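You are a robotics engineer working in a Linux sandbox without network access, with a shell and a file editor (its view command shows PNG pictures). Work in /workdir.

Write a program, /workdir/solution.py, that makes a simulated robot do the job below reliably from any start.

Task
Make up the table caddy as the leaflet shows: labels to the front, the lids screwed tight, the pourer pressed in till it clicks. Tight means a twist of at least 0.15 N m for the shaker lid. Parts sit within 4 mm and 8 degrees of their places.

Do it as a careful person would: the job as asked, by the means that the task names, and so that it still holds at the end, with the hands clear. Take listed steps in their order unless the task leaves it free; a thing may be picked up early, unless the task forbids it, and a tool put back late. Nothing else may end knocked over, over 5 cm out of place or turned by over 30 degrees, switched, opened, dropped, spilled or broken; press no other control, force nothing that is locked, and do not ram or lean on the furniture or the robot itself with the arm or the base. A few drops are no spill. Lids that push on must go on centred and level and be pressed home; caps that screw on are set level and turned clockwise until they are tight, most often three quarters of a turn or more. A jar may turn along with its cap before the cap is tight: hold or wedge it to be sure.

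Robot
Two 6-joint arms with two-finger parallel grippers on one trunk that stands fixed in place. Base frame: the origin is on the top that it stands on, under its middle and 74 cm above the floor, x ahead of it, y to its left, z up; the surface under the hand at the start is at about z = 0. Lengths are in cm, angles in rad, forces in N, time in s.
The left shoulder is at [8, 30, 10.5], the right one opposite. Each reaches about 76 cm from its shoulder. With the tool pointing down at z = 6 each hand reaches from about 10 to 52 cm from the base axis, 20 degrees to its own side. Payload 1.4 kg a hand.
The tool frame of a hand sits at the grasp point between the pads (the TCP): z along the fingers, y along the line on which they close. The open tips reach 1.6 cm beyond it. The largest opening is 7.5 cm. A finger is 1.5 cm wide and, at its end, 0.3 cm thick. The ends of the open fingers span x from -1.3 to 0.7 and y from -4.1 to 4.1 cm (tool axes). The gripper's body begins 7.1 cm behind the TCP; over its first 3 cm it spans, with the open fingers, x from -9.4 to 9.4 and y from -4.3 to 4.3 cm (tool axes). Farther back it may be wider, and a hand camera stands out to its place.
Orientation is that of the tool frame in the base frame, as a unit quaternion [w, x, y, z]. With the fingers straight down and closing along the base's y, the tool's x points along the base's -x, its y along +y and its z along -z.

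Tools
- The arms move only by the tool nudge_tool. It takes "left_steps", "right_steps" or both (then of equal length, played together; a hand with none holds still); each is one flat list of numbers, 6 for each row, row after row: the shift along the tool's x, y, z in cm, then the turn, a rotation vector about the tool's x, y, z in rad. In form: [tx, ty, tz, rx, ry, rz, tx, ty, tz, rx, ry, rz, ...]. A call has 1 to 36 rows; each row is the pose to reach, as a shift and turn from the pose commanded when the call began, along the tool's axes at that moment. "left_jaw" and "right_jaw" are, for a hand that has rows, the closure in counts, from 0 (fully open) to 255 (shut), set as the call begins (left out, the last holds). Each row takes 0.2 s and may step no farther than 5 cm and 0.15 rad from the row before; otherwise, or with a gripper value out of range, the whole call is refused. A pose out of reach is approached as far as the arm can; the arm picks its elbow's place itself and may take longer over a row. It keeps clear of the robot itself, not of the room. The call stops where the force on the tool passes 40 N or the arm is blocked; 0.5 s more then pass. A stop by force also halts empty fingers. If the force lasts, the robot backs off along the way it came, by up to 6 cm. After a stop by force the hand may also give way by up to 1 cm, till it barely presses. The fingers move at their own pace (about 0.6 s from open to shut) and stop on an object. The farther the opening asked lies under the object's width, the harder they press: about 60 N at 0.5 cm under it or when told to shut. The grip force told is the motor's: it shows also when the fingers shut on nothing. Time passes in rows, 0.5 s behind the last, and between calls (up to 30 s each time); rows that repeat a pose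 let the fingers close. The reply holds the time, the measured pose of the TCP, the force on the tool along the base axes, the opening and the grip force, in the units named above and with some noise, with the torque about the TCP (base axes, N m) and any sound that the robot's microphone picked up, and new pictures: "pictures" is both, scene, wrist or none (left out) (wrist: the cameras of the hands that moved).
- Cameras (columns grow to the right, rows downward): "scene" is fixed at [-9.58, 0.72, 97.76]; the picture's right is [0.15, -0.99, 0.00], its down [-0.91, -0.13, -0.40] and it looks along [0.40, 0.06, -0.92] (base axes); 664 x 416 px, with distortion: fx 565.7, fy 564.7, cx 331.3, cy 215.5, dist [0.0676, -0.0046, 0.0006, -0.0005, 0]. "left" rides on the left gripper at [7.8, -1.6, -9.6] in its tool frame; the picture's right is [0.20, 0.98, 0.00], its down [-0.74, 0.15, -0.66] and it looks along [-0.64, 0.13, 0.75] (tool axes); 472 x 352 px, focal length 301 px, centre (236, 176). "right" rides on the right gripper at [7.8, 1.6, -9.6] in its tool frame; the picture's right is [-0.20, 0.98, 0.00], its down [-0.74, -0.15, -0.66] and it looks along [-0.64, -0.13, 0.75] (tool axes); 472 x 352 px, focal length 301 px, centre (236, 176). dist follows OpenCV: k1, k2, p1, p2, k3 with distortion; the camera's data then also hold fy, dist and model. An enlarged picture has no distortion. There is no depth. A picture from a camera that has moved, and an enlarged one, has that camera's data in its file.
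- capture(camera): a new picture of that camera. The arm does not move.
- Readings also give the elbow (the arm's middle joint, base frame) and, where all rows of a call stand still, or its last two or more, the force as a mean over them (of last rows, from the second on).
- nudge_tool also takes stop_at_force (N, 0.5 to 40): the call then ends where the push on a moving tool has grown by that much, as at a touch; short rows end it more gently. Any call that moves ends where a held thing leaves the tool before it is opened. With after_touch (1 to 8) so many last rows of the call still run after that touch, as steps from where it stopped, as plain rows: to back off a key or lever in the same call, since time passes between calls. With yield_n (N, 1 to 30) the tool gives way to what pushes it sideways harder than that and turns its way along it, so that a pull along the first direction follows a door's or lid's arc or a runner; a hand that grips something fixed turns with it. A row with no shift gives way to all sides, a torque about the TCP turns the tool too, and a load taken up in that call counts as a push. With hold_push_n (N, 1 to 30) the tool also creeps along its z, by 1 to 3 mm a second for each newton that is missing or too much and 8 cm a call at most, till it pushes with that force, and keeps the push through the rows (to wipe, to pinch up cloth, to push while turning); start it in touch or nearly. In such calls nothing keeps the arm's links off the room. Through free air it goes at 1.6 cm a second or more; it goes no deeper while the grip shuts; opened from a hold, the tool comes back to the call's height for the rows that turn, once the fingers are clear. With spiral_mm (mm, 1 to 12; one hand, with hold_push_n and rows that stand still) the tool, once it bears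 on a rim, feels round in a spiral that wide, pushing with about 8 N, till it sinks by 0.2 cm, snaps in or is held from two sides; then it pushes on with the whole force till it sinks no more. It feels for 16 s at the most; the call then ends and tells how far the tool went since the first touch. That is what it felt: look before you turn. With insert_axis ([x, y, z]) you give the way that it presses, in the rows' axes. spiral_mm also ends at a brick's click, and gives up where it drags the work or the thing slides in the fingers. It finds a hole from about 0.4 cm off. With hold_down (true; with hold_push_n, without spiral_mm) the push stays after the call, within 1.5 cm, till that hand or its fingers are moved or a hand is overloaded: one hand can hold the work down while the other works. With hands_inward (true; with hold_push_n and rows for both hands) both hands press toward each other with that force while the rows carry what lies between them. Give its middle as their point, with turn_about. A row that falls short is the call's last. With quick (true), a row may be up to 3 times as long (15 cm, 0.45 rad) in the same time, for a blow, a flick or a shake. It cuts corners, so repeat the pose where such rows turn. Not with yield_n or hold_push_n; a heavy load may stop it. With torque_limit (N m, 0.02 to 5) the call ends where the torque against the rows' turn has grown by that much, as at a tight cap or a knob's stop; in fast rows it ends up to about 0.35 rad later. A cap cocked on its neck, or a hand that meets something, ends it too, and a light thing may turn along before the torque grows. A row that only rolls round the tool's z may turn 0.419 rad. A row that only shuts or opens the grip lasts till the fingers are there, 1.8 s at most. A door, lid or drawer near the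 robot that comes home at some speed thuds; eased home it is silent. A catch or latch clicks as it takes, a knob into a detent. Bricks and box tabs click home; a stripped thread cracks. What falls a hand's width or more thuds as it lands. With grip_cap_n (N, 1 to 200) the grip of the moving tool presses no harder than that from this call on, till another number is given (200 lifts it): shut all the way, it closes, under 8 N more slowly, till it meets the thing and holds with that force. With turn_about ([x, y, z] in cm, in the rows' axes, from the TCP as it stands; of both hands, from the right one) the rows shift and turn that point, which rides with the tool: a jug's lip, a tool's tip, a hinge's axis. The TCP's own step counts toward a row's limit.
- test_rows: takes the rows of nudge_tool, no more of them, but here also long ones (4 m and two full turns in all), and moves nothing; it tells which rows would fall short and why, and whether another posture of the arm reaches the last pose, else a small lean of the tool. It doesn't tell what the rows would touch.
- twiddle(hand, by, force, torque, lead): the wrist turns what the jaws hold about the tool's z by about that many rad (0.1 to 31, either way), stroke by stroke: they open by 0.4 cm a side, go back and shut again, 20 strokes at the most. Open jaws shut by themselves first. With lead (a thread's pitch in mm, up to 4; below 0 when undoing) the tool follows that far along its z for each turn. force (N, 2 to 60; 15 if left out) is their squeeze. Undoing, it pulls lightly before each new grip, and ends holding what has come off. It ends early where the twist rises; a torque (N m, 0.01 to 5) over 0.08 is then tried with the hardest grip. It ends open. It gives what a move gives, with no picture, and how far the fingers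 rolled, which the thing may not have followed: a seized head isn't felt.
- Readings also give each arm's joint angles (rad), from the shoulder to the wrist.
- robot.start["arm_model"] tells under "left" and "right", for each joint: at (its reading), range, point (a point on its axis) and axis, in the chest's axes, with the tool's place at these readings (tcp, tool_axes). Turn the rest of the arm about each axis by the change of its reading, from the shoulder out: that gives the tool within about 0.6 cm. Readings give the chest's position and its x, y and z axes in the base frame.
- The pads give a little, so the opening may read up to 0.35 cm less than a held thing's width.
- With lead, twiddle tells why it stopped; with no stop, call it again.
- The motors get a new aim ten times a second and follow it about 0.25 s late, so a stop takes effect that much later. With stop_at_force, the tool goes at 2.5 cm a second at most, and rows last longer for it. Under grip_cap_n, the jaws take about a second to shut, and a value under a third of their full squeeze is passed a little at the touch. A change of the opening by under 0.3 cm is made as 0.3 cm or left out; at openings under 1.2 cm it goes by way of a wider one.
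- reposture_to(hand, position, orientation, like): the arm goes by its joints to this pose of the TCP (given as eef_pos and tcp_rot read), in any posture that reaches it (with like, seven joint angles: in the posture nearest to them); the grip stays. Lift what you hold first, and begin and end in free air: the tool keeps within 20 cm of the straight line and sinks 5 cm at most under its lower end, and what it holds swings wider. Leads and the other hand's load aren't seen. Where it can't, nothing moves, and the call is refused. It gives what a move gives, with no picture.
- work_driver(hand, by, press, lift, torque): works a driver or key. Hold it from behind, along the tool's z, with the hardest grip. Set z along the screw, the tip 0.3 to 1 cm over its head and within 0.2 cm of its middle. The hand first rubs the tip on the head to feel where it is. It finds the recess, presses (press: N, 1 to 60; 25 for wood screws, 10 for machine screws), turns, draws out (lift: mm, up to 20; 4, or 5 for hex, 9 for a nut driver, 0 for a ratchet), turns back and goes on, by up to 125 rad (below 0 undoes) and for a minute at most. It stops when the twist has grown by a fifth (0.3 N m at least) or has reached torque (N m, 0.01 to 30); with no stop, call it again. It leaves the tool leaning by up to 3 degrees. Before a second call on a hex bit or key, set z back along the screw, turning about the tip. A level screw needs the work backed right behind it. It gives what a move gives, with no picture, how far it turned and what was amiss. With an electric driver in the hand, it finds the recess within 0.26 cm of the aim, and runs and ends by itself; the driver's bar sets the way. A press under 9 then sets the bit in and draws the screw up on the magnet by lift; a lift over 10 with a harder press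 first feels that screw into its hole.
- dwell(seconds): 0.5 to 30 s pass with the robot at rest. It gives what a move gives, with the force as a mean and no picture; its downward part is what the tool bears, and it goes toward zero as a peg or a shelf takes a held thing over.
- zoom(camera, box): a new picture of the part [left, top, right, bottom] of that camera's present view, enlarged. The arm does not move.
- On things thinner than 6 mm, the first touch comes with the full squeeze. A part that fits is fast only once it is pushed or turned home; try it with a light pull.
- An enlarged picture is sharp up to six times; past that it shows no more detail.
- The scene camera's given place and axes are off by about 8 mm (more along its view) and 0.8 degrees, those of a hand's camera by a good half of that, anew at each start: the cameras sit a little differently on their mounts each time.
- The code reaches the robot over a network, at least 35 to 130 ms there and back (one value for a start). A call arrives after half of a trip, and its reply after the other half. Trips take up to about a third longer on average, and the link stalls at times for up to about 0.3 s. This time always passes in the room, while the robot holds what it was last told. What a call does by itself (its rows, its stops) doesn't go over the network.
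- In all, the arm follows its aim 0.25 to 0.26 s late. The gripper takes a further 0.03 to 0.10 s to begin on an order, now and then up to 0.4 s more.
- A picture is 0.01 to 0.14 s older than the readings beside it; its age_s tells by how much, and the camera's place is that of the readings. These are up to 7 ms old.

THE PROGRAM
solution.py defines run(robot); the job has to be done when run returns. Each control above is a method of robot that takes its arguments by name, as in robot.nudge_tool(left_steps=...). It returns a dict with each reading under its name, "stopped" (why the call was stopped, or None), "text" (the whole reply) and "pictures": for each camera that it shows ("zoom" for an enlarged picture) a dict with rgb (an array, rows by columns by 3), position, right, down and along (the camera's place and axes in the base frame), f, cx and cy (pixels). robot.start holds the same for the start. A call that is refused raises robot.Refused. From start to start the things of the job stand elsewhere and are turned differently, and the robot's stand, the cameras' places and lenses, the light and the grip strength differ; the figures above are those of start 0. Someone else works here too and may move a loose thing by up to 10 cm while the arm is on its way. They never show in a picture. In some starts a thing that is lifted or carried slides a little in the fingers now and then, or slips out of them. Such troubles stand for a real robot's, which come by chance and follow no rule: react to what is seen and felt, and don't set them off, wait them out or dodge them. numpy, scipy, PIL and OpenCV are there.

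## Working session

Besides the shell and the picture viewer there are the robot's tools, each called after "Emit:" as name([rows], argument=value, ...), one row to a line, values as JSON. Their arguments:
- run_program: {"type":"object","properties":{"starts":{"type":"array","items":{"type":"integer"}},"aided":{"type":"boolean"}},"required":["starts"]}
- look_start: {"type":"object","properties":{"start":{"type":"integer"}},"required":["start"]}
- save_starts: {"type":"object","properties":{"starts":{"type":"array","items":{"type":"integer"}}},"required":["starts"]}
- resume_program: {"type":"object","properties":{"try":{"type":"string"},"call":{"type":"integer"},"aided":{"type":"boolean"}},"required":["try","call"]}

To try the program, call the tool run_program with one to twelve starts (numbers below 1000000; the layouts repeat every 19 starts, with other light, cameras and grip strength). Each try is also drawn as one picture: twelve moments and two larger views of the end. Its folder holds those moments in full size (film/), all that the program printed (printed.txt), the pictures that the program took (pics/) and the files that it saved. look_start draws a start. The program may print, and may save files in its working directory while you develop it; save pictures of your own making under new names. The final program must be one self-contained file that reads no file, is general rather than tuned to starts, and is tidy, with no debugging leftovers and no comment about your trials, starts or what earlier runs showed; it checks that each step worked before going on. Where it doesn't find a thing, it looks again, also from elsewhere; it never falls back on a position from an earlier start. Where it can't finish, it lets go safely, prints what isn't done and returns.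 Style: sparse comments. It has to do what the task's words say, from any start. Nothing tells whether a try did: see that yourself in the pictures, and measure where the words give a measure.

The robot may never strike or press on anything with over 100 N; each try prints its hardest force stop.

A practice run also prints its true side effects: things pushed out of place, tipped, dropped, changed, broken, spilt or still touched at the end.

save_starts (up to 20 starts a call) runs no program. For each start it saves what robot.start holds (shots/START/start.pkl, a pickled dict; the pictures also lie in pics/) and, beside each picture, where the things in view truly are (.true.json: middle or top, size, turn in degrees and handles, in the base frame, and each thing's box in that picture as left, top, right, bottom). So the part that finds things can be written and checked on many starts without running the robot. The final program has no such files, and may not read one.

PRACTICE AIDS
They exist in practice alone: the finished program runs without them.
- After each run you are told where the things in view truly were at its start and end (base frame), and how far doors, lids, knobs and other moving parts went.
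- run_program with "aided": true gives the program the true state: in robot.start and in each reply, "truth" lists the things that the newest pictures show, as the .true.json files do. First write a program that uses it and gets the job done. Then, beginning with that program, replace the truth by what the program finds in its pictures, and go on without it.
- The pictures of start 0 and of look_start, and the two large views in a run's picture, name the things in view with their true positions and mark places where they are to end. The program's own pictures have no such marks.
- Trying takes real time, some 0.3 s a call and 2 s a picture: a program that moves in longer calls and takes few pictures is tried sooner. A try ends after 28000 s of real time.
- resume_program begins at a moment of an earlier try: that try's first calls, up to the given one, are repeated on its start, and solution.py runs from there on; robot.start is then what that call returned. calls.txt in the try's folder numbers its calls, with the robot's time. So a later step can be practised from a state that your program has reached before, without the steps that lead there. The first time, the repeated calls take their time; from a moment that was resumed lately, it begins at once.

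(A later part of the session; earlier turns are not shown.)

```bash
cd /workdir; cat src/h_bench.py src/i_plan.py
```

```text
from g_sight import *  # BUILD


# ---------------------------------------------------------------- getting to know the table

PARTS = [("oil", CRUET), ("oregano", SHAKER), ("chilli", SHAKER), ("cheese", SHAKER), ("lid", LID), ("lid", LID),
         ("lid", LID), ("sign", SIGN), ("pourer", POURER)]


class Bench:
    """The two arms and what they have found out."""

    def __init__(self, robot):
        self.robot, self.room = robot, Room()
        self.arms = [Arm(robot, side, self.room) for side in SIDES]
        self.arms[0].other, self.arms[1].other = self.arms[::-1]
        self.caddy = self.calibration = None
        self.shots = []

    def use(self, arm):
        if not arm.other.held:
            arm.other.park()
        return arm

    def wake(self):
        self.room.things, self.shots = [], []
        self.room.unknown = [slab((14, -75, 0), (70, 75, 16)),
                             slab((0, -75, 0), (20, 75, 32), T=shift((43, 0, 0)) @ spin(1, np.pi / 6))]
        for arm in self.arms:
            arm.errors, arm.margin = ERROR_MEAN.copy(), 2.5
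            arm.rise()
            arm.jaws(0)
        for arm in self.arms:
            arm.park()
        self.search_caddy()
        for arm in self.arms:
            self.study_caddy(self.use(arm), 5)
            arm.tint = usual_tone([shot for shot in self.shots if shot.arm is arm])
            self.survey(arm, 4)
        self.take_stock()
        self.room.unknown = []
        for arm in self.arms[::-1]:
            self.study_caddy(self.use(arm), 4)
            arm.margin = 1.3

    def search_caddy(self):
        for y, arm in itertools.product((0, 12, -12), self.arms):
            points = grid((27, 43), y + np.arange(-24, 25, 6), (3,))
            eyes, seen = self.use(arm).sights(points)
            arm.take_stance(3 * seen.mean(1) + unit(eyes - points.mean(0))[:, 2])
            fit = find_caddy(arm.look())
            if fit.support > 0.68 and fit.amount > 200:
                self.caddy = self.room.add(Thing("caddy", CADDY, fit.T))
                self.calibration = Calibration(self.arms, self.caddy)
                self.calibration.add(self.sight_caddy(arm)[0], fit)
                self.calibration.update()
                x, y = self.caddy.T[:2, 3]
                return self.room.fence(x + 36, y + 63, y - 76)
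        raise Trouble("the caddy is not to be seen")

    def sight_caddy(self, arm):
        shot = screen_off(arm.look(), [thing for thing in self.room.things if thing is not self.caddy])
        self.shots.append(shot)
        return shot, lock_on_caddy(shot, self.caddy.T, 0.16 if self.calibration.good(arm) < 3 else 0.04)

    def study_caddy(self, arm, count):
        """Looks at the caddy from postures unlike those so far."""
        points = apply(self.caddy.T, grid((-5, 5), (-14, -5, 5, 14), (3,)))
        tried, goal = [q for q, *_ in self.calibration.sightings[arm]], self.calibration.good(arm) + count
        for _ in range(2 * count):
            eyes, seen = arm.sights(points)
            far = norm(eyes - points.mean(0), axis=1)
            novelty = np.min([norm((arm.postures - q) * (1.5, 1, 1, 1.5, 1.5, 0.6), axis=1) for q in tried or [arm.q]], 0)
            i = arm.take_stance(novelty - 0.03 * far - 10 * np.maximum(0.75 - seen.mean(1), 0) - (far > 42)
                                - ((eyes[:, 2] - 3) / far < 0.5))
            tried.append(arm.postures[i])
            if self.calibration.add(*self.sight_caddy(arm)):
                self.calibration.update()
            if self.calibration.good(arm) >= goal:
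                return
        raise Trouble(f"the {arm.side} arm could not be calibrated")

    # ------------------------------------------------------------ the parts

    def survey(self, arm, count, points=None):
        """Looks over an arm's side of the table, or the given points, from where they have been seen least."""
        if points is None:
            points = grid(np.arange(16, 62, 5), self.caddy.T[1, 3] + arm.sign * np.arange(8, 56, 5), [3])
        self.use(arm).jaws(0)
        for _ in range(count):
            eyes, seen = arm.sights(points)
            cover = sum((shot.open_at(shot.project(points)) & (norm(points - shot.eye, axis=1) < 50)
                         for shot in self.shots), np.zeros(len(points)))
            worth = (seen * ramp(norm(eyes[:, None] - points, axis=2), 70, 35)) @ 0.45 ** cover / (0.45 ** cover).sum()
            novelty = np.min([norm(eyes - shot.eye, axis=1) for shot in self.shots[-4:]] or [eyes[:, 0]], 0)
            arm.take_stance(4 * worth + 0.03 * np.minimum(novelty, 15))
            self.shots.append(arm.look())

    def take_stock(self):
        for shot in self.shots:
            shot.T = shot.arm.tool(shot.q, shot.way) @ shot.arm.mount()
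        x, y = self.caddy.T[:2, 3]
        places = grid(np.arange(x + 16, x + 36), np.arange(y - 30, y + 30), np.arange(-2, 3) * 0.05)
        self.room.add(Thing("leaflet", LEAFLET, find_large(LEAFLET, self.shots, places, 4)[0].T))
        boards = []
        for sign in (1, -1):
            places = grid(np.arange(x - 7, x + 7, 0.7), y + sign * np.arange(21, 36, 0.7), np.arange(-4, 5) * 0.05)
            boards.append(self.room.add(Thing("board", BOARD, find_large(BOARD, self.shots, places, 3)[0].T)))
        grey = min(boards, key=lambda board: votes("bright", self.shots, apply(board.T, grid((-9, 0, 9), (-5, 5), [1])), 2).mean())
        self.room.add(Thing("cup", CUP, grey.T @ shift(CUP_ON_BOARD)))
        for name, kind in PARTS:
            thing = Thing(name, kind, np.eye(4))
            self.seek(thing, (11, y - 52, x + 24, y + 52))
            self.room.add(thing)
            if kind is SIGN and thing.T[2, 2] > 0.9:
                thing.faced = True
                self.room.add(Thing("rest", REST, thing.T @ shift((0, 0, -0.5))))

    def seek(self, thing, area):
        """Finds a thing in the latest pictures, and takes more where they don't show it."""
        for _ in range(3):
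            fits = search(thing, [screen_off(shot, self.room.things) for shot in self.shots], area, self.room)
            say("   seek", thing.name, *("%.2f %.2f %.0f %.2f %s" % (merit(fit), fit.support, fit.amount, fit.colour, fit.T[:3, 3].round()) for fit in fits[:2]))  # DEBUG
            for fit in fits[:2]:
                thing.T, thing.faced = fit.T, False
                if merit(fit) > SURE or (merit(fit) > 0.5 and self.measure(thing)):
                    return
            area = self.room.area
            for arm in self.arms:
                self.survey(arm, 2)
        raise Trouble(f"the {thing.name} is not to be found")

    def close_up(self, thing, earlier, unread=(), also=None):
        """A near picture of a thing, from a new side; unread are outward normals of faces that are still to be seen."""
        points = apply(thing.T, block(thing.kind.corners.min(0) - 0.5, thing.kind.corners.max(0) + 0.5))
        merits = {}
        for arm in [arm for arm in self.arms if not arm.held]:
            eyes, seen = arm.sights(np.r_[points, (points + thing.middle) / 2])
            far, way = norm(eyes - thing.middle, axis=1), unit(eyes - thing.middle)
            novelty = np.min([norm(way - unit(shot.eye - thing.middle), axis=1) for shot in earlier] or [far], 0)
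            merits[arm] = (4 * seen.mean(1) - 0.04 * np.abs(far - 20) + 1.5 * np.minimum(novelty, 0.9)
                           - 2 * np.abs(way[:, 2] - 0.7) + sum(ramp(way @ n, 0.33, 0.5) for n in unread))
        arm = max(merits, key=lambda arm: np.sort(merits[arm])[-20] + 0.02 * arm.sign * thing.middle[1])
        others = screen_off(arm.lens, self.room.things)

        def in_sight(i):
            others.T = arm.cameras[1][i]
            return 4 * others.clear((points + thing.middle) / 2 + 0.3 * UP, thing).mean()

        self.use(arm).take_stance(merits[arm], in_sight)
        more = also.corners if also else 2 * thing.heart - points if abs(thing.T[2, 2]) < 0.3 else points
        return screen_off(arm.look(np.r_[points, more]), self.room.things)

    def measure(self, thing, label=False):
        """Looks at a thing from two sides or more, if need be till its label's side is known; tells if it is there."""
        shots, unread = [], ()
        for _ in range(6):
            shots.append(self.close_up(thing, shots, unread))
            fit = make_out(thing, shots, self.room)
            say("   measure", thing.name, len(shots), "%.2f %.2f %.0f %.2f" % (merit(fit), fit.support, fit.amount, fit.colour), shot=shots[-1], fits=[(thing, fit.T)])  # DEBUG
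            if fit.colour < 0.3 or merit(fit) < min(0.36 + 0.08 * len(shots), LIKELY):
                return False
            thing.move_to(fit.T)
            if label and not thing.faced:
                unread = self.read_label(thing, fit, shots)
            if len(shots) > 1 and merit(fit) > LIKELY + 0.05 and (thing.faced or not len(unread)):
                break
        return True

    def inspect(self, thing):
        for _ in range(3):
            if self.measure(thing, thing.name in PRINT):
                return
            self.relocate(thing)
        raise Trouble(f"the {thing.name} cannot be made out")

    def read_label(self, thing, fit, shots):
        """Turns a jar's frame to its label, if that can be told; gives the sides that may still be looked at."""
        marks = read_sides(thing, [thing.alike(T) for T in fit.views], shots)
        say("   marks", marks)  # DEBUG
        blank = marks < 0.58
        if np.nan_to_num(marks).max() > 0.68 or (blank.sum() == 3 and len(shots) > 2):
            thing.T, thing.faced = thing.T @ spin(2, np.pi / 2 * np.nan_to_num(marks, nan=0.6).argmax()), True
        normals = -(thing.T[:3, :3] @ rot(2, np.arange(4) * np.pi / 2))[:, :, 0]
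        return normals[(~blank | blank.all()) & (normals[:, 2] > -0.5)]

    def relocate(self, thing):
        """Looks round for a thing that is not where it was, keeping above wherever it may be."""
        self.shots, (x, y, _) = [], thing.middle
        for arm in self.arms:
            arm.rise()
        self.room.unknown = [slab((x - 14, y - 14, 0), (x + 14, y + 14, thing.kind.height + CADDY_TOP))]
        self.survey(self.arms[int(y < 0)], 3, grid(x + np.arange(-12, 13, 4), y + np.arange(-12, 13, 4), [3]))
        self.seek(thing, np.clip((x - 15, y - 15, x + 15, y + 15), self.room.area[:2] * 2, self.room.area[2:] * 2))
        self.room.unknown = []

    def check_caddy(self):
        """Looks where the caddy stands now; what is in it goes along."""
        points = apply(self.caddy.T, grid((-7, 7), (-19, -6, 6, 19), (3,)))
        arm = self.use(self.arms[int(points[:, 1].mean() < 0)])
        for _ in range(3):
            eyes, seen = arm.sights(points)
            way = unit(eyes - points.mean(0))
            arm.take_stance(3 * seen.mean(1) + way[:, 2] - 0.5 * way[:, 0] + arm.random.random(len(eyes)))
            shot = screen_off(arm.look(), [thing for thing in self.room.things if thing is not self.caddy])
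            fit = lock_on_caddy(shot, self.caddy.T, 0.04)
            fit = fit if fit.support > 0.7 else find_caddy(shot)
            say("  caddy at %.2f %.0f" % (fit.support, fit.amount), fit.T[:3, 3] - self.caddy.T[:3, 3], shot=shot, fits=[(self.caddy, fit.T)])  # DEBUG
            if fit.support > 0.62 and fit.amount > 120:
                move = pose(rot(2, np.arctan2(fit.T[1, 0], fit.T[0, 0])), fit.T[:3, 3] * (1, 1, 0)) @ inv(self.caddy.T)
                for thing in [thing for thing in self.room.things if self.in_caddy(thing)]:
                    thing.T = move @ thing.T
                return
        raise Trouble("the caddy is not to be seen")

    def in_caddy(self, thing):
        return (np.abs(apply(inv(self.caddy.T), thing.middle)[:2]) < CADDY.solids[0].half[:2]).all()
from h_bench import *  # BUILD


# ---------------------------------------------------------------- choosing holds

DOWN = pose(np.diag([-1.0, 1.0, -1.0]))
SPARE, LIFT, REGRASP = 1.6, 3.8, 6.0


def raised(T, height):
    return shift(np.multiply.outer(height, UP)) @ T


def backed(T, distance):
    return T @ shift(-np.multiply.outer(distance, UP))


class Holds:
    """The ways to take a kind of thing: tool poses G in its frame, and for each the width, drawback and standoff.

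    A family is (width, drawback, turns about the thing's axis, tilts from above, heights on the axis, depths short of it).
    """

    def __init__(self, kind, *families):
        rows = np.concatenate([grid([width], [drawback], *rest) for width, drawback, *rest in families])
        width, drawback, turn, tilt, height, depth = rows.T
        G = backed(pose(rot(2, np.radians(turn)) @ rot(1, np.radians(tilt)), np.outer(height, UP)) @ DOWN, depth)
        backs, gaps = np.arange(0, 8.1, 0.5), np.zeros((17, len(G)))
        solids = [Solid(raised(s.T, 50), s.half, s.corner) for s in kind.solids]
        for w in np.unique(width):
            hand = hand_spheres(1, min(w + SPARE, FULL_OPENING))
            for i, back in enumerate(backs):
                gaps[i, width == w] = clearance(apply(raised(backed(G[width == w], back), 50), hand[:, :3]), hand[:, 3], solids)
        keep = (gaps.min(0) > 0.2) & (gaps[-1] > 1.3)
        self.G, self.width, self.tilt, self.usual = G[keep], width[keep], tilt[keep], drawback[keep] < 2
        self.drawback = (drawback + 0.6 * depth + np.minimum(np.abs(tilt), 45) / 45)[keep]
        self.standoff = np.maximum(backs[(gaps > 1.3).argmax(0)], 2.5)[keep]


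def jar_holds(kind, heights):
    tilts = range(-120, 121, 15)
    return Holds(kind, (4.6, 0, range(0, 360, 90), tilts, heights, (0, 0.8)),
                 (5.9, 4, range(45, 360, 90), tilts, heights, (0, 0.8)))


ROUND = range(0, 360, 15)
HOLDS = {
    SHAKER: jar_holds(SHAKER, (3.2, 4.6)),
    CRUET: jar_holds(CRUET, (4.4, 6.0, 7.3)),
    LID: Holds(LID, (4.4, 0, ROUND, range(-180, 180, 15), [0.95], [1.13])),
    POURER: Holds(POURER, (2.5, 0, ROUND, range(-30, 31, 15), [2.1], [1.15]),
                  (2.5, 0, ROUND, [s * t for s in (-1, 1) for t in range(45, 106, 15)], [2.3], [1.1]),
                  (0.66, 2, ROUND, (-105, -90, -75, -60, 60, 75, 90, 105), (4.4, 5.2), [1.0]),
                  (1.7, 2, ROUND, (-105, -90, -75, 75, 90, 105), [0.0], [1.1])),
    SIGN: Holds(SIGN, (0.48, 0, (90, 270), range(-105, 106, 15), (10.2, 11.7), [0]),
                (5.56, 1.9, (0, 180), range(-105, 106, 15), [11.5], (0, 1.45))),
}


def awkwardness(arm, thing, poses, lift, among=True):
    """For each pose of a thing and each hold on it, how hard it is for the arm to come and go; inf if it can't."""
    holds = HOLDS[thing.kind]
    tools = poses[:, None] @ holds.G
    cost = np.full(tools.shape[:2], np.inf)
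    for width in np.unique(holds.width):
        opening = min(width + SPARE, FULL_OPENING)
        hand = hand_spheres(arm.sign, opening)[::2]
        p, g = np.nonzero(among & (holds.width == width) & (tools[..., 2, 2] < 0.2))
        above = (tools[p, g, 2, :3] @ hand[:, :3].T - hand[:, 3]).min(1, initial=9) + tools[p, g, 2, 3] > 0
        p, g = p[above], g[above]
        T, back = tools[p, g], holds.standoff[g]
        stages = np.stack([T, backed(T, back / 2), backed(T, back), raised(T, lift)])
        near = (arm.leeway(backward(inv(arm.base(arm.errors)) @ stages) - arm.errors[3:9]) > 0).all(0)
        if near.any():
            Q, p, g = arm.solve(stages[:, near]), p[near], g[near]
            leeway = arm.leeway(Q).min(0)
            gap = arm.gaps(np.nan_to_num(Q).reshape(-1, 6), opening, (thing,), alone=True).reshape(4, -1).min(0)
            hard = 3 * ramp(leeway, 0.25, 0.02) ** 2 + 3 * ramp(gap, 1.3, 0.1) ** 2 + holds.drawback[g]
            cost[p, g] = np.where((leeway > 0.02) & (gap > 0.12), hard, np.inf)
    return cost


def on_floor(kind, T, floor):
    return raised(T, floor - apply(T, kind.corners)[..., 2].min(-1))


def resting_places(thing, room):
    """Poses on the free table where a thing may be set down: the usual way up, or lying as it is."""
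    kind, y = thing.kind, room["caddy"].T[1, 3]
    solids = room.solids((thing,))
    spots = grid(np.arange(15, 34), y + np.arange(-22, 23), [0.4])
    gap = np.min([s.distance(apply(inv(s.T), spots)) for s in solids], 0)
    spots = spots[distinct(spots, np.minimum(gap, 8) + 0.01 * spots[:, 0], 5, 6)] * (1, 1, 0)
    ways = [next(R for R, lift in kind.rests if not lift)]
    level = kind.seated(on_floor(kind, thing.T, 0), [0])
    if level is not None and abs(level[2, 2]) < 0.1 and kind is not SIGN:
        on_edge = kind.sides == 4 and np.abs(level[2, :2]).min() > 0.5
        ways += list(level[:3, :3] @ rot(2, np.radians([0, -45, 45] if on_edge else [0])))
    R = (rot(2, np.radians(np.arange(0, 360, 20)))[:, None] @ ways).reshape(-1, 3, 3)
    poses = on_floor(kind, pose(R, spots[:, None] - R @ kind.middle).reshape(-1, 4, 4), 0)
    spheres = thing.spheres()
    P = apply(poses, spheres[:, :3])
    return poses[np.min([s.distance(apply(inv(s.T), P)).min(1) for s in solids], 0) > 1.5]


@dataclass
class Goal:
    """Where a thing is to end, how high above that it is brought, and what each hold costs an arm there besides."""
    T: np.ndarray
    hover: float
    extra: object = lambda arm: 0.0


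@dataclass
class Leg:
    """One carry: the thing, as the jaws will hold it, is taken from start to end."""
    arm: Arm
    hold: int
    start: np.ndarray
    end: np.ndarray
    final: bool
    cost: float


def plan(arms, thing, goal, whim):
    """The first leg of the easiest way to a goal; without one, to an upright stand. whim shuffles the choice."""
    kind, holds = thing.kind, HOLDS[thing.kind]
    rolls = np.radians([0, -12, 12, -24, 24] if kind.sides == 4 and abs(thing.T[2, 2]) < 0.3 else [0])
    starts = on_floor(kind, thing.T @ spin(2, rolls), thing.corners[:, 2].min())
    take = np.array([awkwardness(arm, thing, starts, LIFT) + 12 * np.abs(rolls)[:, None] for arm in arms])
    take += whim * arms[0].random.random(take.shape)
    finals, finish = np.zeros((0, 4, 4)), np.zeros((2, 0, len(holds.G)))
    if goal:
        finals = goal.T @ kind.symmetries[:1 if thing.faced else None:15 if kind.round else 1]
        finish = np.array([awkwardness(arm, thing, finals, goal.hover) + goal.extra(arm) for arm in arms])
    ends, put, direct = finals, finish, finish.min(1, initial=np.inf)
    total = take.min(1) + direct
    for among in (holds.usual | np.isfinite(take).any((0, 1)), True):
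        if total.min() < (np.inf if among is True else take.min() + min(direct.min(), 99) + REGRASP):
            break
        places = resting_places(thing, arms[0].room)
        rest = np.array([awkwardness(arm, thing, places, LIFT, among) for arm in arms])
        to_go = np.where((places[:, 2, 2] > 0.9) & (goal is None), 0, np.inf)
        for _ in range(3):
            onward = np.minimum(direct, (rest + to_go[:, None] + REGRASP).min(1, initial=np.inf))
            to_go = np.minimum(to_go, (rest + onward[:, None]).min((0, 2)))
        ends, put = np.r_[finals, places], np.concatenate([finish, rest + to_go[:, None] + REGRASP], 1)
        total = take.min(1) + put.min(1, initial=np.inf)
    if np.isinf(total.min()):
        raise Trouble(f"no arm can bring the {thing.name} to its place")
    a, g = np.unravel_index(total.argmin(), total.shape)
    end = put[a, :, g].argmin()
    return Leg(arms[a], g, starts[take[a, :, g].argmin()], ends[end], end < len(finals), total.min())
```

```bash
cd /workdir; cat src/g_sight.py src/f_calib.py src/d_room.py
```

```text
from f_calib import *  # BUILD


# ---------------------------------------------------------------- finding things

SURE, LIKELY = 0.76, 0.6


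def ramp(x, zero, one):
    return np.clip((x - zero) / (one - zero), 0, 1)


def raw_tones(shot):
    """Greenness (which warm or cool light leaves alone), warmth and brightness, as logarithms."""
    L = np.log(shot.smooth + 4)
    return np.dstack([L @ np.float32([-0.6, 1, -0.4]), L[..., 0] - L[..., 2], L.mean(2)])


def usual_tone(shots):
    return np.median(np.concatenate([raw_tones(shot)[shot.covered == 0][::7] for shot in shots]), 0)


def pixels_per_cm(shot):
    return shot.f * max(-shot.T[2, 2], 0.5) / max(shot.eye[2] - 2, 8)


def cue(shot, name):
    """How much each pixel looks like the named thing, from 0 to 1."""
    if name not in shot.cache:
        green, warm, bright = np.moveaxis(raw_tones(shot) - np.r_[shot.arm.tint[:2], usual_tone([shot])[2]], 2, 0)
        plain = ramp(np.abs(green), 0.06, 0.035) * ramp(warm, 0.02, -0.08)
        if name == "cheese":
            like = ramp(green, 0.04, 0.08) * ramp(green, 0.21, 0.16) * ramp(warm, -0.05, 0.05) * ramp(warm, 0.75, 0.55)
        elif name == "chilli":
            like = ramp(green, -0.1, -0.2)
        elif name == "oregano":
            like = ramp(green, 0.07, 0.15) * ramp(warm - green, 0.1, -0.02)
        elif name == "oil":
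            like = ramp(green, 0.08, 0.2) * ramp(warm - 2 * green, -0.1, 0.05)
        elif name == "lid":
            disc = cv2.getStructuringElement(cv2.MORPH_ELLIPSE, (2 * int(0.22 * pixels_per_cm(shot)) + 3,) * 2)
            dots = ramp(cv2.morphologyEx(bright, cv2.MORPH_BLACKHAT, disc), 0.05, 0.2) * plain
            like = ramp(cv2.GaussianBlur(dots, (0, 0), 0.3 * pixels_per_cm(shot)), 0.04, 0.2)
        elif name == "bright":
            like = ramp(bright, -0.3, 0.5)
        else:
            like = plain * ramp(bright, -0.25, -0.55)
        shot.cache[name] = like.astype(np.float16)
    return shot.cache[name]


def votes(name, shots, points, size):
    """How much the shots agree that a blob of the named look lies at each point."""
    total, count = np.zeros(len(points)), np.zeros(len(points))
    for shot in shots:
        open_, sigma = (shot.covered == 0).astype(np.float32), 0.5 * size * pixels_per_cm(shot)
        Q = apply(inv(shot.T), points)
        uv = shot.pixels(Q)
        inside = shot.open_at(uv) & (Q[:, 2] > 3)
        total += inside * shot.at(cv2.GaussianBlur(cue(shot, name) * open_, (0, 0), sigma), uv)
        count += inside * shot.at(cv2.GaussianBlur(open_, (0, 0), sigma), uv)
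    return total / (count + 0.7)


def colour_scores(name, kind, poses, shot):
    """For many poses at once: how much of the thing's coloured part shows its colour, and how much is in view."""
    M = inv(shot.T) @ poses
    Q, normals = apply(M, kind.skin[:, :3]), kind.skin[:, 3:] @ np.swapaxes(M[:, :3, :3], 1, 2)
    uv = shot.pixels(Q)
    area = np.maximum(-(unit(Q) * normals).sum(-1), 0) * shot.open_at(uv) * (Q[..., 2] > 3)
    return (area * shot.at(cue(shot, name), uv)).sum(1), area.sum(1)


def appraise(name, kind, poses, shots):
    """Evidence for each of many like poses, from colour and from rough edges."""
    edges = np.sum([edge_scores(kind.shape, poses, shot, max(1, round(0.2 * pixels_per_cm(shot))), 80)
                    for shot in shots], 0)
    colour = np.sum([colour_scores(name, kind, poses, shot) for shot in shots], 0)
    return 2 * edges[0] / (edges[1] + 20) + colour[0] / (colour[1] + 2)


def in_view(shots, p):
    return [shot for shot in shots if apply(inv(shot.T), p)[2] > 3 and shot.open_at(shot.project(p))]


def spread(thing, T, frame, *sigmas):
    """Information that holds a thing at T, given how far it may shift and turn along the axes of a frame."""
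    A = adjoint(inv(frame) @ T)
    return A.T @ stiffness(*sigmas) @ A + np.diag([0] * 5 + [1e5 * thing.kind.round])


def on_table(thing, T, slide, lift, tilt, turn):
    return spread(thing, T, shift(apply(T, thing.kind.heart)), slide, slide, lift, tilt, tilt, turn)


def coloured(thing, fit, shots):
    views = fit.views or [fit.T] * len(shots)
    score, amount = np.sum([colour_scores(thing.name, thing.kind, T[None], shot) for T, shot in zip(views, shots)], 0)[:, 0]
    fit.colour = score / (amount + 1)
    return fit


def merit(fit):
    return fit.score / (fit.amount + 15) + 0.25 * fit.colour


def track(thing, T, shot, prior):
    """The best fit near T to one close picture. It is tried from several sides, as glass shows each edge twice."""
    shape, scale = thing.kind.shape, shot.f / norm(shot.eye - apply(T, thing.kind.middle))
    draws = np.random.default_rng(0).normal(size=(1500, 6)) * np.linspace(0, 1.3, 1500)[:, None] ** 0.5
    poses = T @ twist(draws @ np.linalg.inv(np.linalg.cholesky(prior)))
    score, amount = edge_scores(shape, poses, shot, max(1, round(0.08 * scale)))
    marks = shot.project(apply(poses, shape.P[::len(shape.P) // 4])).reshape(len(poses), -1)
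    starts = poses[[0] + distinct(marks, score / (amount + 15), 0.4 * scale, 7)]
    widths = np.geomspace(max(0.14 * scale, 2), max(0.04 * scale, 1), 4)

    def worth(fit):
        away = untwist(inv(T) @ fit.T)
        return fit.score / (fit.amount + 15) - 0.004 * away @ prior @ away

    best = max((fit_edges(shape, start, [shot], prior, widths, anchor=T, owner=thing) for start in starts), key=worth)
    return fit_edges(shape, best.T, [shot], prior, widths[[2, 3, 3]], anchor=T, owner=thing)


def fuse(thing, T, shots, floors=()):
    """Joins the fits to several close pictures, each of whose cameras may be a little off."""
    fits = [track(thing, T, shot, on_table(thing, T, 0.4, 0.3, 0.06, 0.1)) for shot in shots]
    doubt = np.linalg.inv(on_table(thing, T, 0.2, 0.2, 0.01, 0.01))
    weights = [fit.support ** 2 * np.linalg.inv(np.linalg.inv(fit.info + np.eye(6)) + doubt) for fit in fits]
    pull = sum(weight @ untwist(inv(T) @ fit.T) for weight, fit in zip(weights, fits))
    T = T @ twist(np.linalg.solve(sum(weights) + 1e-3 * np.eye(6), pull))
    level = thing.kind.seated(T, floors) if floors else None
    score, amount = np.sum([(fit.score, fit.amount) for fit in fits], 0)
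    return coloured(thing, Fit(T if level is None else level, score, amount, views=[fit.T for fit in fits]), shots)


def refit(thing, T, shots, room):
    """Fits a loose thing to all the shots at once, and seats it level if it nearly is."""
    shape, widths = thing.kind.shape, (6, 4, 3, 2, 1.4, 1)
    fit = fit_edges(shape, T, shots, on_table(thing, T, 1, 0.25, 0.1, 0.3), widths, 0.12, owner=thing)
    T = thing.kind.seated(fit.T, room.floors(apply(fit.T, thing.kind.middle)))
    if T is not None:
        seated = fit_edges(shape, T, shots, on_table(thing, T, 1, 0.08, 0.001, 0.3), widths, 0.12, owner=thing)
        fit = seated if seated.support > fit.support - 0.03 else fit
    return coloured(thing, fit, shots)


def examine(thing, spot, shots, room):
    """The best fits among all the ways in which the thing may rest with its coloured part near a spot."""
    kind, steps, starts, scores = thing.kind, np.arange(-2, 3) * 0.6, [], []
    for R, lift in kind.rests:
        floors, low = room.floors(spot + R @ (kind.middle - kind.heart)), (kind.corners @ R[2]).min() - lift
        floors = floors[:1] if 0.1 < R[2, 2] < 0.99 else floors
        perch = spot[2] - kind.heart @ R[2] + low
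        offsets = grid(steps, steps, (perch + steps[1:4] if perch > POCKET_FLOOR + 1.2 else np.array(floors)) - low)
        poses = pose(R, offsets + (spot - R @ kind.heart) * (1, 1, 0))
        score = appraise(thing.name, kind, poses, shots)
        starts.append(poses[score.argmax()])
        scores.append(score.max())
    starts = np.array(starts)
    picked = set(np.argsort(scores)[-2:]) | set(distinct(starts[:, :3, 2], scores, 0.25, 5))
    return sorted((refit(thing, starts[i], shots, room) for i in picked), key=merit, reverse=True)


def neck_support(thing, fit, shots):
    """How clearly a jar's neck shows where the fit puts it: this tells the two ends of a lying jar apart."""
    fixed = stiffness(0.01, 0.01, 0.01, 0.001, 0.001, 0.001)
    necks = [fit_edges(thing.kind.neck, T, [shot], fixed, [max(1, 0.04 * shot.f / norm(shot.eye - T[:3, 3]))], owner=thing)
             for T, shot in zip(fit.views, shots)]
    return (3 + sum(neck.score for neck in necks)) / (10 + sum(neck.amount for neck in necks))


def make_out(thing, shots, room):
    """The best fit to close pictures of a thing that is about where it was thought to be."""
    kind, fits = thing.kind, examine(thing, thing.heart, shots, room)
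    starts = [fits[i].T for i in distinct(np.array([f.T[:3, 2] for f in fits]), [merit(f) for f in fits], 0.15, 2)]
    if abs(starts[0][2, 2]) < 0.3:
        heart = apply(starts[0], kind.heart)
        starts.append(shift(heart) @ spin(2, np.pi) @ shift(-heart) @ starts[0])
    fits = [fuse(thing, T, shots, room.floors(apply(T, kind.middle))) for T in starts + [thing.T]]
    return max(fits, key=lambda fit: merit(fit) + (0.4 * neck_support(thing, fit, shots) if thing.name in PRINT else 0))


def search(thing, shots, area, room):
    """Fits at the likeliest free places within an area (x0, y0, x1, y1), the best first."""
    kind, fits = thing.kind, []
    heights = np.unique([np.round((kind.heart - kind.corners) @ R[2] + lift + 0.4).max() for R, lift in kind.rests])
    points = grid(np.arange(area[0], area[2], 0.7), np.arange(area[1], area[3], 0.7), heights)
    above = apply(room["caddy"].T, grid(np.arange(-6, 6, 0.7), np.arange(-17, 17, 0.7), heights[-1] + np.arange(1, 14)))
    above = above[((above[:, :2] > area[:2]) & (above[:, :2] < area[2:])).all(1) & (room.gap(above, thing) < heights[-1] + 1)]
    points = np.r_[points, above]
    points = points[room.gap(points, thing) > 0.9]
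    vote = votes(thing.name, shots, points, kind.blob) - 0.6 * votes(thing.name, shots, points, 3.5 * kind.blob)
    for i in distinct(points, vote, 3.5, 4 if thing.name in PRINT else 10):
        nearest = sorted(in_view(shots, points[i]), key=lambda shot: norm(shot.eye - points[i]) / shot.f)
        if vote[i] > max(0.06, 0.4 * vote.max()) and nearest and all(merit(fit) < SURE for fit in fits):
            fit = examine(thing, points[i], nearest[:5], room)[0]
            if room.gap(apply(fit.T, kind.heart[None]), thing) > 0.5:
                fits.append(fit)
    return sorted(fits, key=merit, reverse=True)


def word_match(thing, T, shot):
    """How well the front of a jar at T shows its word; None if that side is not in good view."""
    width, height, ink = PRINT[thing.name]
    ys, zs = np.arange(1.9, -1.91, -0.05), thing.kind.label + np.arange(1.1, -1.11, -0.05)
    P = apply(T, grid(zs, ys, [-2.33])[:, ::-1])
    uv, way = shot.project(P), shot.eye - P.mean(0)
    plain = shot.open_at(uv[::9]) & shot.clear(P[::9], thing)
    if -unit(way) @ T[:3, 0] < 0.3 or shot.f / norm(way) < 12 or plain.mean() < 0.9:
        return None
    canvas = cv2.putText(np.zeros((120, 600), np.uint8), thing.name.upper(), (20, 90), cv2.FONT_HERSHEY_SIMPLEX, 2.5, 255, 9)
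    x, y, w, h = cv2.boundingRect(canvas)
    word = cv2.resize(np.float32(canvas[y:y + h, x:x + w]), (round(20 * width), round(20 * height)), interpolation=cv2.INTER_AREA)
    word = cv2.GaussianBlur(np.pad(word, ((4, 4), (1, 1))), (0, 0), 1.2)
    patch = ink * np.log(shot.sample(shot.smooth, uv.reshape(len(zs), len(ys), 2)).mean(2) + 10)
    patch, word = (cv2.GaussianBlur(a, (0, 0), 0.8) - cv2.GaussianBlur(a, (0, 0), 4) for a in (patch, word))
    return float(cv2.matchTemplate(patch, word, cv2.TM_CCOEFF_NORMED).max())


def read_sides(thing, views, shots):
    """For each side of a jar, the best match with its word; NaN for a side not yet seen."""
    marks = [[word_match(thing, T @ turn, shot) for T, shot in zip(views, shots)] for turn in thing.kind.symmetries]
    return np.array([max((mark for mark in side if mark is not None), default=np.nan) for side in marks])


def find_large(kind, shots, places, count):
    """Fits of a large thing that stands on the table at one of the places (x, y, turn)."""
    poses = pose(rot(2, places[:, 2]), places * (1, 1, 0))
    score, amount = np.sum([edge_scores(kind.shape, poses, shot, 4, 90) for shot in shots], 0)
    fits = [fit_edges(kind.shape, poses[i], shots, stiffness(2, 2, 0.03, 0.002, 0.002, 0.1), (6, 4, 3, 2, 1.4, 1), 0.1)
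            for i in distinct(places, score / (amount + 100), 3.0, count)]
    return sorted(fits, key=lambda fit: -fit.score / (fit.amount + 100))
from e_arm import *  # BUILD


# ---------------------------------------------------------------- calibration on the caddy

def screen_off(shot, things):
    shot.screens = [(thing, thing.T, faces) for thing in things for faces in thing.kind.shape.bodies]
    return shot


def find_caddy(shot):
    places = grid(np.arange(24, 46, 0.6), np.arange(-22, 27, 0.6), (-0.08, 0, 0.08))
    poses = pose(rot(2, places[:, 2]), places * (1, 1, 0))
    score = sum(edge_scores(CADDY.shape, part, shot, 4, 200)[0] for part in (poses, shift((0, 0, 2)) @ poses))
    fits = [lock_on_caddy(shot, poses[i], 0.06) for i in distinct(places, score, 2.5, 5)]
    return max(fits, key=lambda fit: fit.score * fit.support)


def lock_on_caddy(shot, T, reach):
    starts = sweep(CADDY.shape, T, shot, reach) if reach else [T]
    fits = [fit_edges(CADDY.shape, start, [shot], stiffness(2, 2, 2, 0.1, 0.1, 0.1)) for start in starts]
    return max(fits, key=lambda fit: fit.score * fit.support)


class Calibration:
    """Finds the caddy's place and both arms' errors from how the caddy appears in their pictures."""

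    def __init__(self, arms, caddy):
        self.arms, self.caddy, self.sightings = arms, caddy, {arm: [] for arm in arms}
        self.place = np.r_[caddy.T[:2, 3], 0.0]

    def add(self, shot, fit):
        if fit.amount < 60 or fit.support < 0.6:
            return False
        doubt = np.linalg.inv(fit.info + 1e-3 * np.eye(6)) + np.linalg.inv(stiffness(0.03, 0.03, 0.03, 1e-3, 4e-3, 1e-3))
        self.sightings[shot.arm].append((shot.q, shot.way, inv(shot.T) @ fit.T, np.linalg.cholesky(np.linalg.inv(doubt)).T))
        return True

    def misses(self, arm, X):
        q, way, seen, weight = (np.array(part) for part in zip(*self.sightings[arm]))
        caddy, errors = pose(rot(2, X[:, 2]), X[:, :3] * (1, 1, 0))[:, None], X[:, None, 3:]
        return (weight @ untwist(inv(caddy) @ arm.tool(q, way, errors) @ arm.mount(errors) @ seen)[..., None])[..., 0]

    def update(self):
        n = len(ERROR_MEAN)
        mean, hold = np.r_[self.place, ERROR_MEAN, ERROR_MEAN], 1 / np.r_[5, 5, 0.05, ERROR_SPREAD, ERROR_SPREAD] ** 2
        x = np.concatenate([self.place] + [arm.errors for arm in self.arms])
        for scale in (100, 30, 10, 5, 5):
            H, g = np.diag(hold), hold * (x - mean)
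            for k, arm in enumerate(self.arms):
                if self.sightings[arm]:
                    own = np.r_[0:3, 3 + n * k:3 + n * (k + 1)]
                    r = self.misses(arm, x[own] + 1e-5 * np.eye(n + 4, n + 3, -1))
                    r = (r / np.sqrt(1 + (r[0] ** 2).sum(1, keepdims=True) / scale ** 2)).reshape(n + 4, -1)
                    J = (r[1:] - r[0]) / 1e-5
                    H[np.ix_(own, own)] += J @ J.T
                    g[own] += J @ r[0]
            x = x - np.linalg.solve(H, g)
        self.place, self.caddy.T = x[:3], pose(rot(2, x[2]), (x[0], x[1], 0))
        for arm, errors in zip(self.arms, x[3:].reshape(2, n)):
            arm.errors = errors

    def good(self, arm):
        if not self.sightings[arm]:
            return 0
        return int((norm(self.misses(arm, np.r_[self.place, arm.errors][None])[0], axis=1) < 6).sum())
from c_shapes import *  # BUILD


# ---------------------------------------------------------------- the room

@dataclass(eq=False)
class Thing:
    name: str
    kind: Kind
    T: np.ndarray
    faced: bool = False  # whether it is known which side its label is on

    @property
    def middle(self):
        return apply(self.T, self.kind.middle)

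    @property
    def heart(self):
        return apply(self.T, self.kind.heart)

    @property
    def corners(self):
        return apply(self.T, self.kind.corners)

    def move_to(self, T):
        """Takes on a measured pose, keeping track of its sides as long as it has hardly turned."""
        T = self.alike(T)
        self.T, self.faced = T, self.faced and apart(self.T, T)[1] < 0.5

    def alike(self, T):
        """Of the poses that look like T, the one nearest to its own."""
        poses = T @ self.kind.symmetries
        return poses[apart(self.T, poses)[1].argmin()]

    def solids(self):
        return [Solid(self.T @ s.T, s.half, s.corner) for s in self.kind.solids]

    def spheres(self):
        """Small spheres over its surface, in its own frame."""
        out = []
        for s in self.kind.solids:
            r = min(0.5, s.half.min())
            P = grid(*(np.linspace(r - h, h - r, int(1.3 * (h - r) + 1.99)) for h in s.half))
            d = s.distance(P)
            P[:, :2] -= unit(P[:, :2]) * np.maximum(d + r, 0)[:, None]
            out.append(np.c_[apply(s.T, P), np.full(len(P), r)][d > -r - 0.1])
        return np.concatenate(out)


class Room:
    """What is known to stand on the table."""

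    def __init__(self):
        self.things, self.unknown = [], []
        self.fence(74, 52, -58)

    def fence(self, back, left, right):
        """Sets what the arms keep away from: the robot itself and whatever lies beyond the work area."""
        self.area = (11, right + 3, back - 6, left - 3)
        self.fixtures = [slab((-40, -13, 0), (9, 13, 100)), slab((back, -200, 0), (200, 200, 100)),
                         slab((back - 44, left, 0), (200, 200, 100)), slab((-100, -200, 0), (200, right, 100))]
        self.fixtures += [slab((-4, y - 10, 0), (10, y + 10, 1)) for y in (-30, 30)]
        self.fixtures += [slab((-1, y - 7, 0), (13, y + 7, 17), 7) for y in (-30, 30)]

    def __getitem__(self, name):
        return next((thing for thing in self.things if thing.name == name), None)

    def add(self, thing):
        self.things.append(thing)
        return thing

    def solids(self, skip=()):
        return self.fixtures + self.unknown + [s for thing in self.things if thing not in skip for s in thing.solids()]

    def floors(self, p, reach=2.5):
        """Heights of what a thing near a point may stand on."""
        found, table = set(), True
        for thing in self.things:
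            if thing.kind in (BOARD, CADDY):
                outside = (np.abs(apply(inv(thing.T), p)[:2]) - thing.kind.solids[0].half[:2]).max()
                table &= outside > -reach
                if outside < reach / 3:
                    found.add(BOARD_TOP if thing.kind is BOARD else POCKET_FLOOR)
        return sorted(found | {0.0} if table else found)

    def gap(self, points, but=None):
        """Distances from points to the nearest fixture or thing, boards apart."""
        solids = [s for thing in self.things if thing is not but and thing.kind not in (BOARD, CUP) for s in thing.solids()]
        return np.min([s.distance(apply(inv(s.T), points)) for s in self.fixtures + solids], 0)


def clearance(P, radii, solids, most=4.0):
    """For each set of spheres P (sets, spheres, 3), the gap to the table and the solids, up to most."""
    gap = np.minimum((P[..., 2] - radii).min(1), most)
    lo, hi = (P - radii[:, None]).min(1), (P + radii[:, None]).max(1)
    for s in solids:
        span, centre = np.abs(s.T[:3, :3]) @ s.half, s.T[:3, 3]
        near = np.flatnonzero(np.maximum(lo - centre - span, centre - span - hi).max(1) < np.maximum(gap, -0.5))
        if len(near):
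            gap[near] = np.minimum(gap[near], (s.distance((P[near] - centre) @ s.T[:3, :3]) - radii).min(1))
    return gap
```

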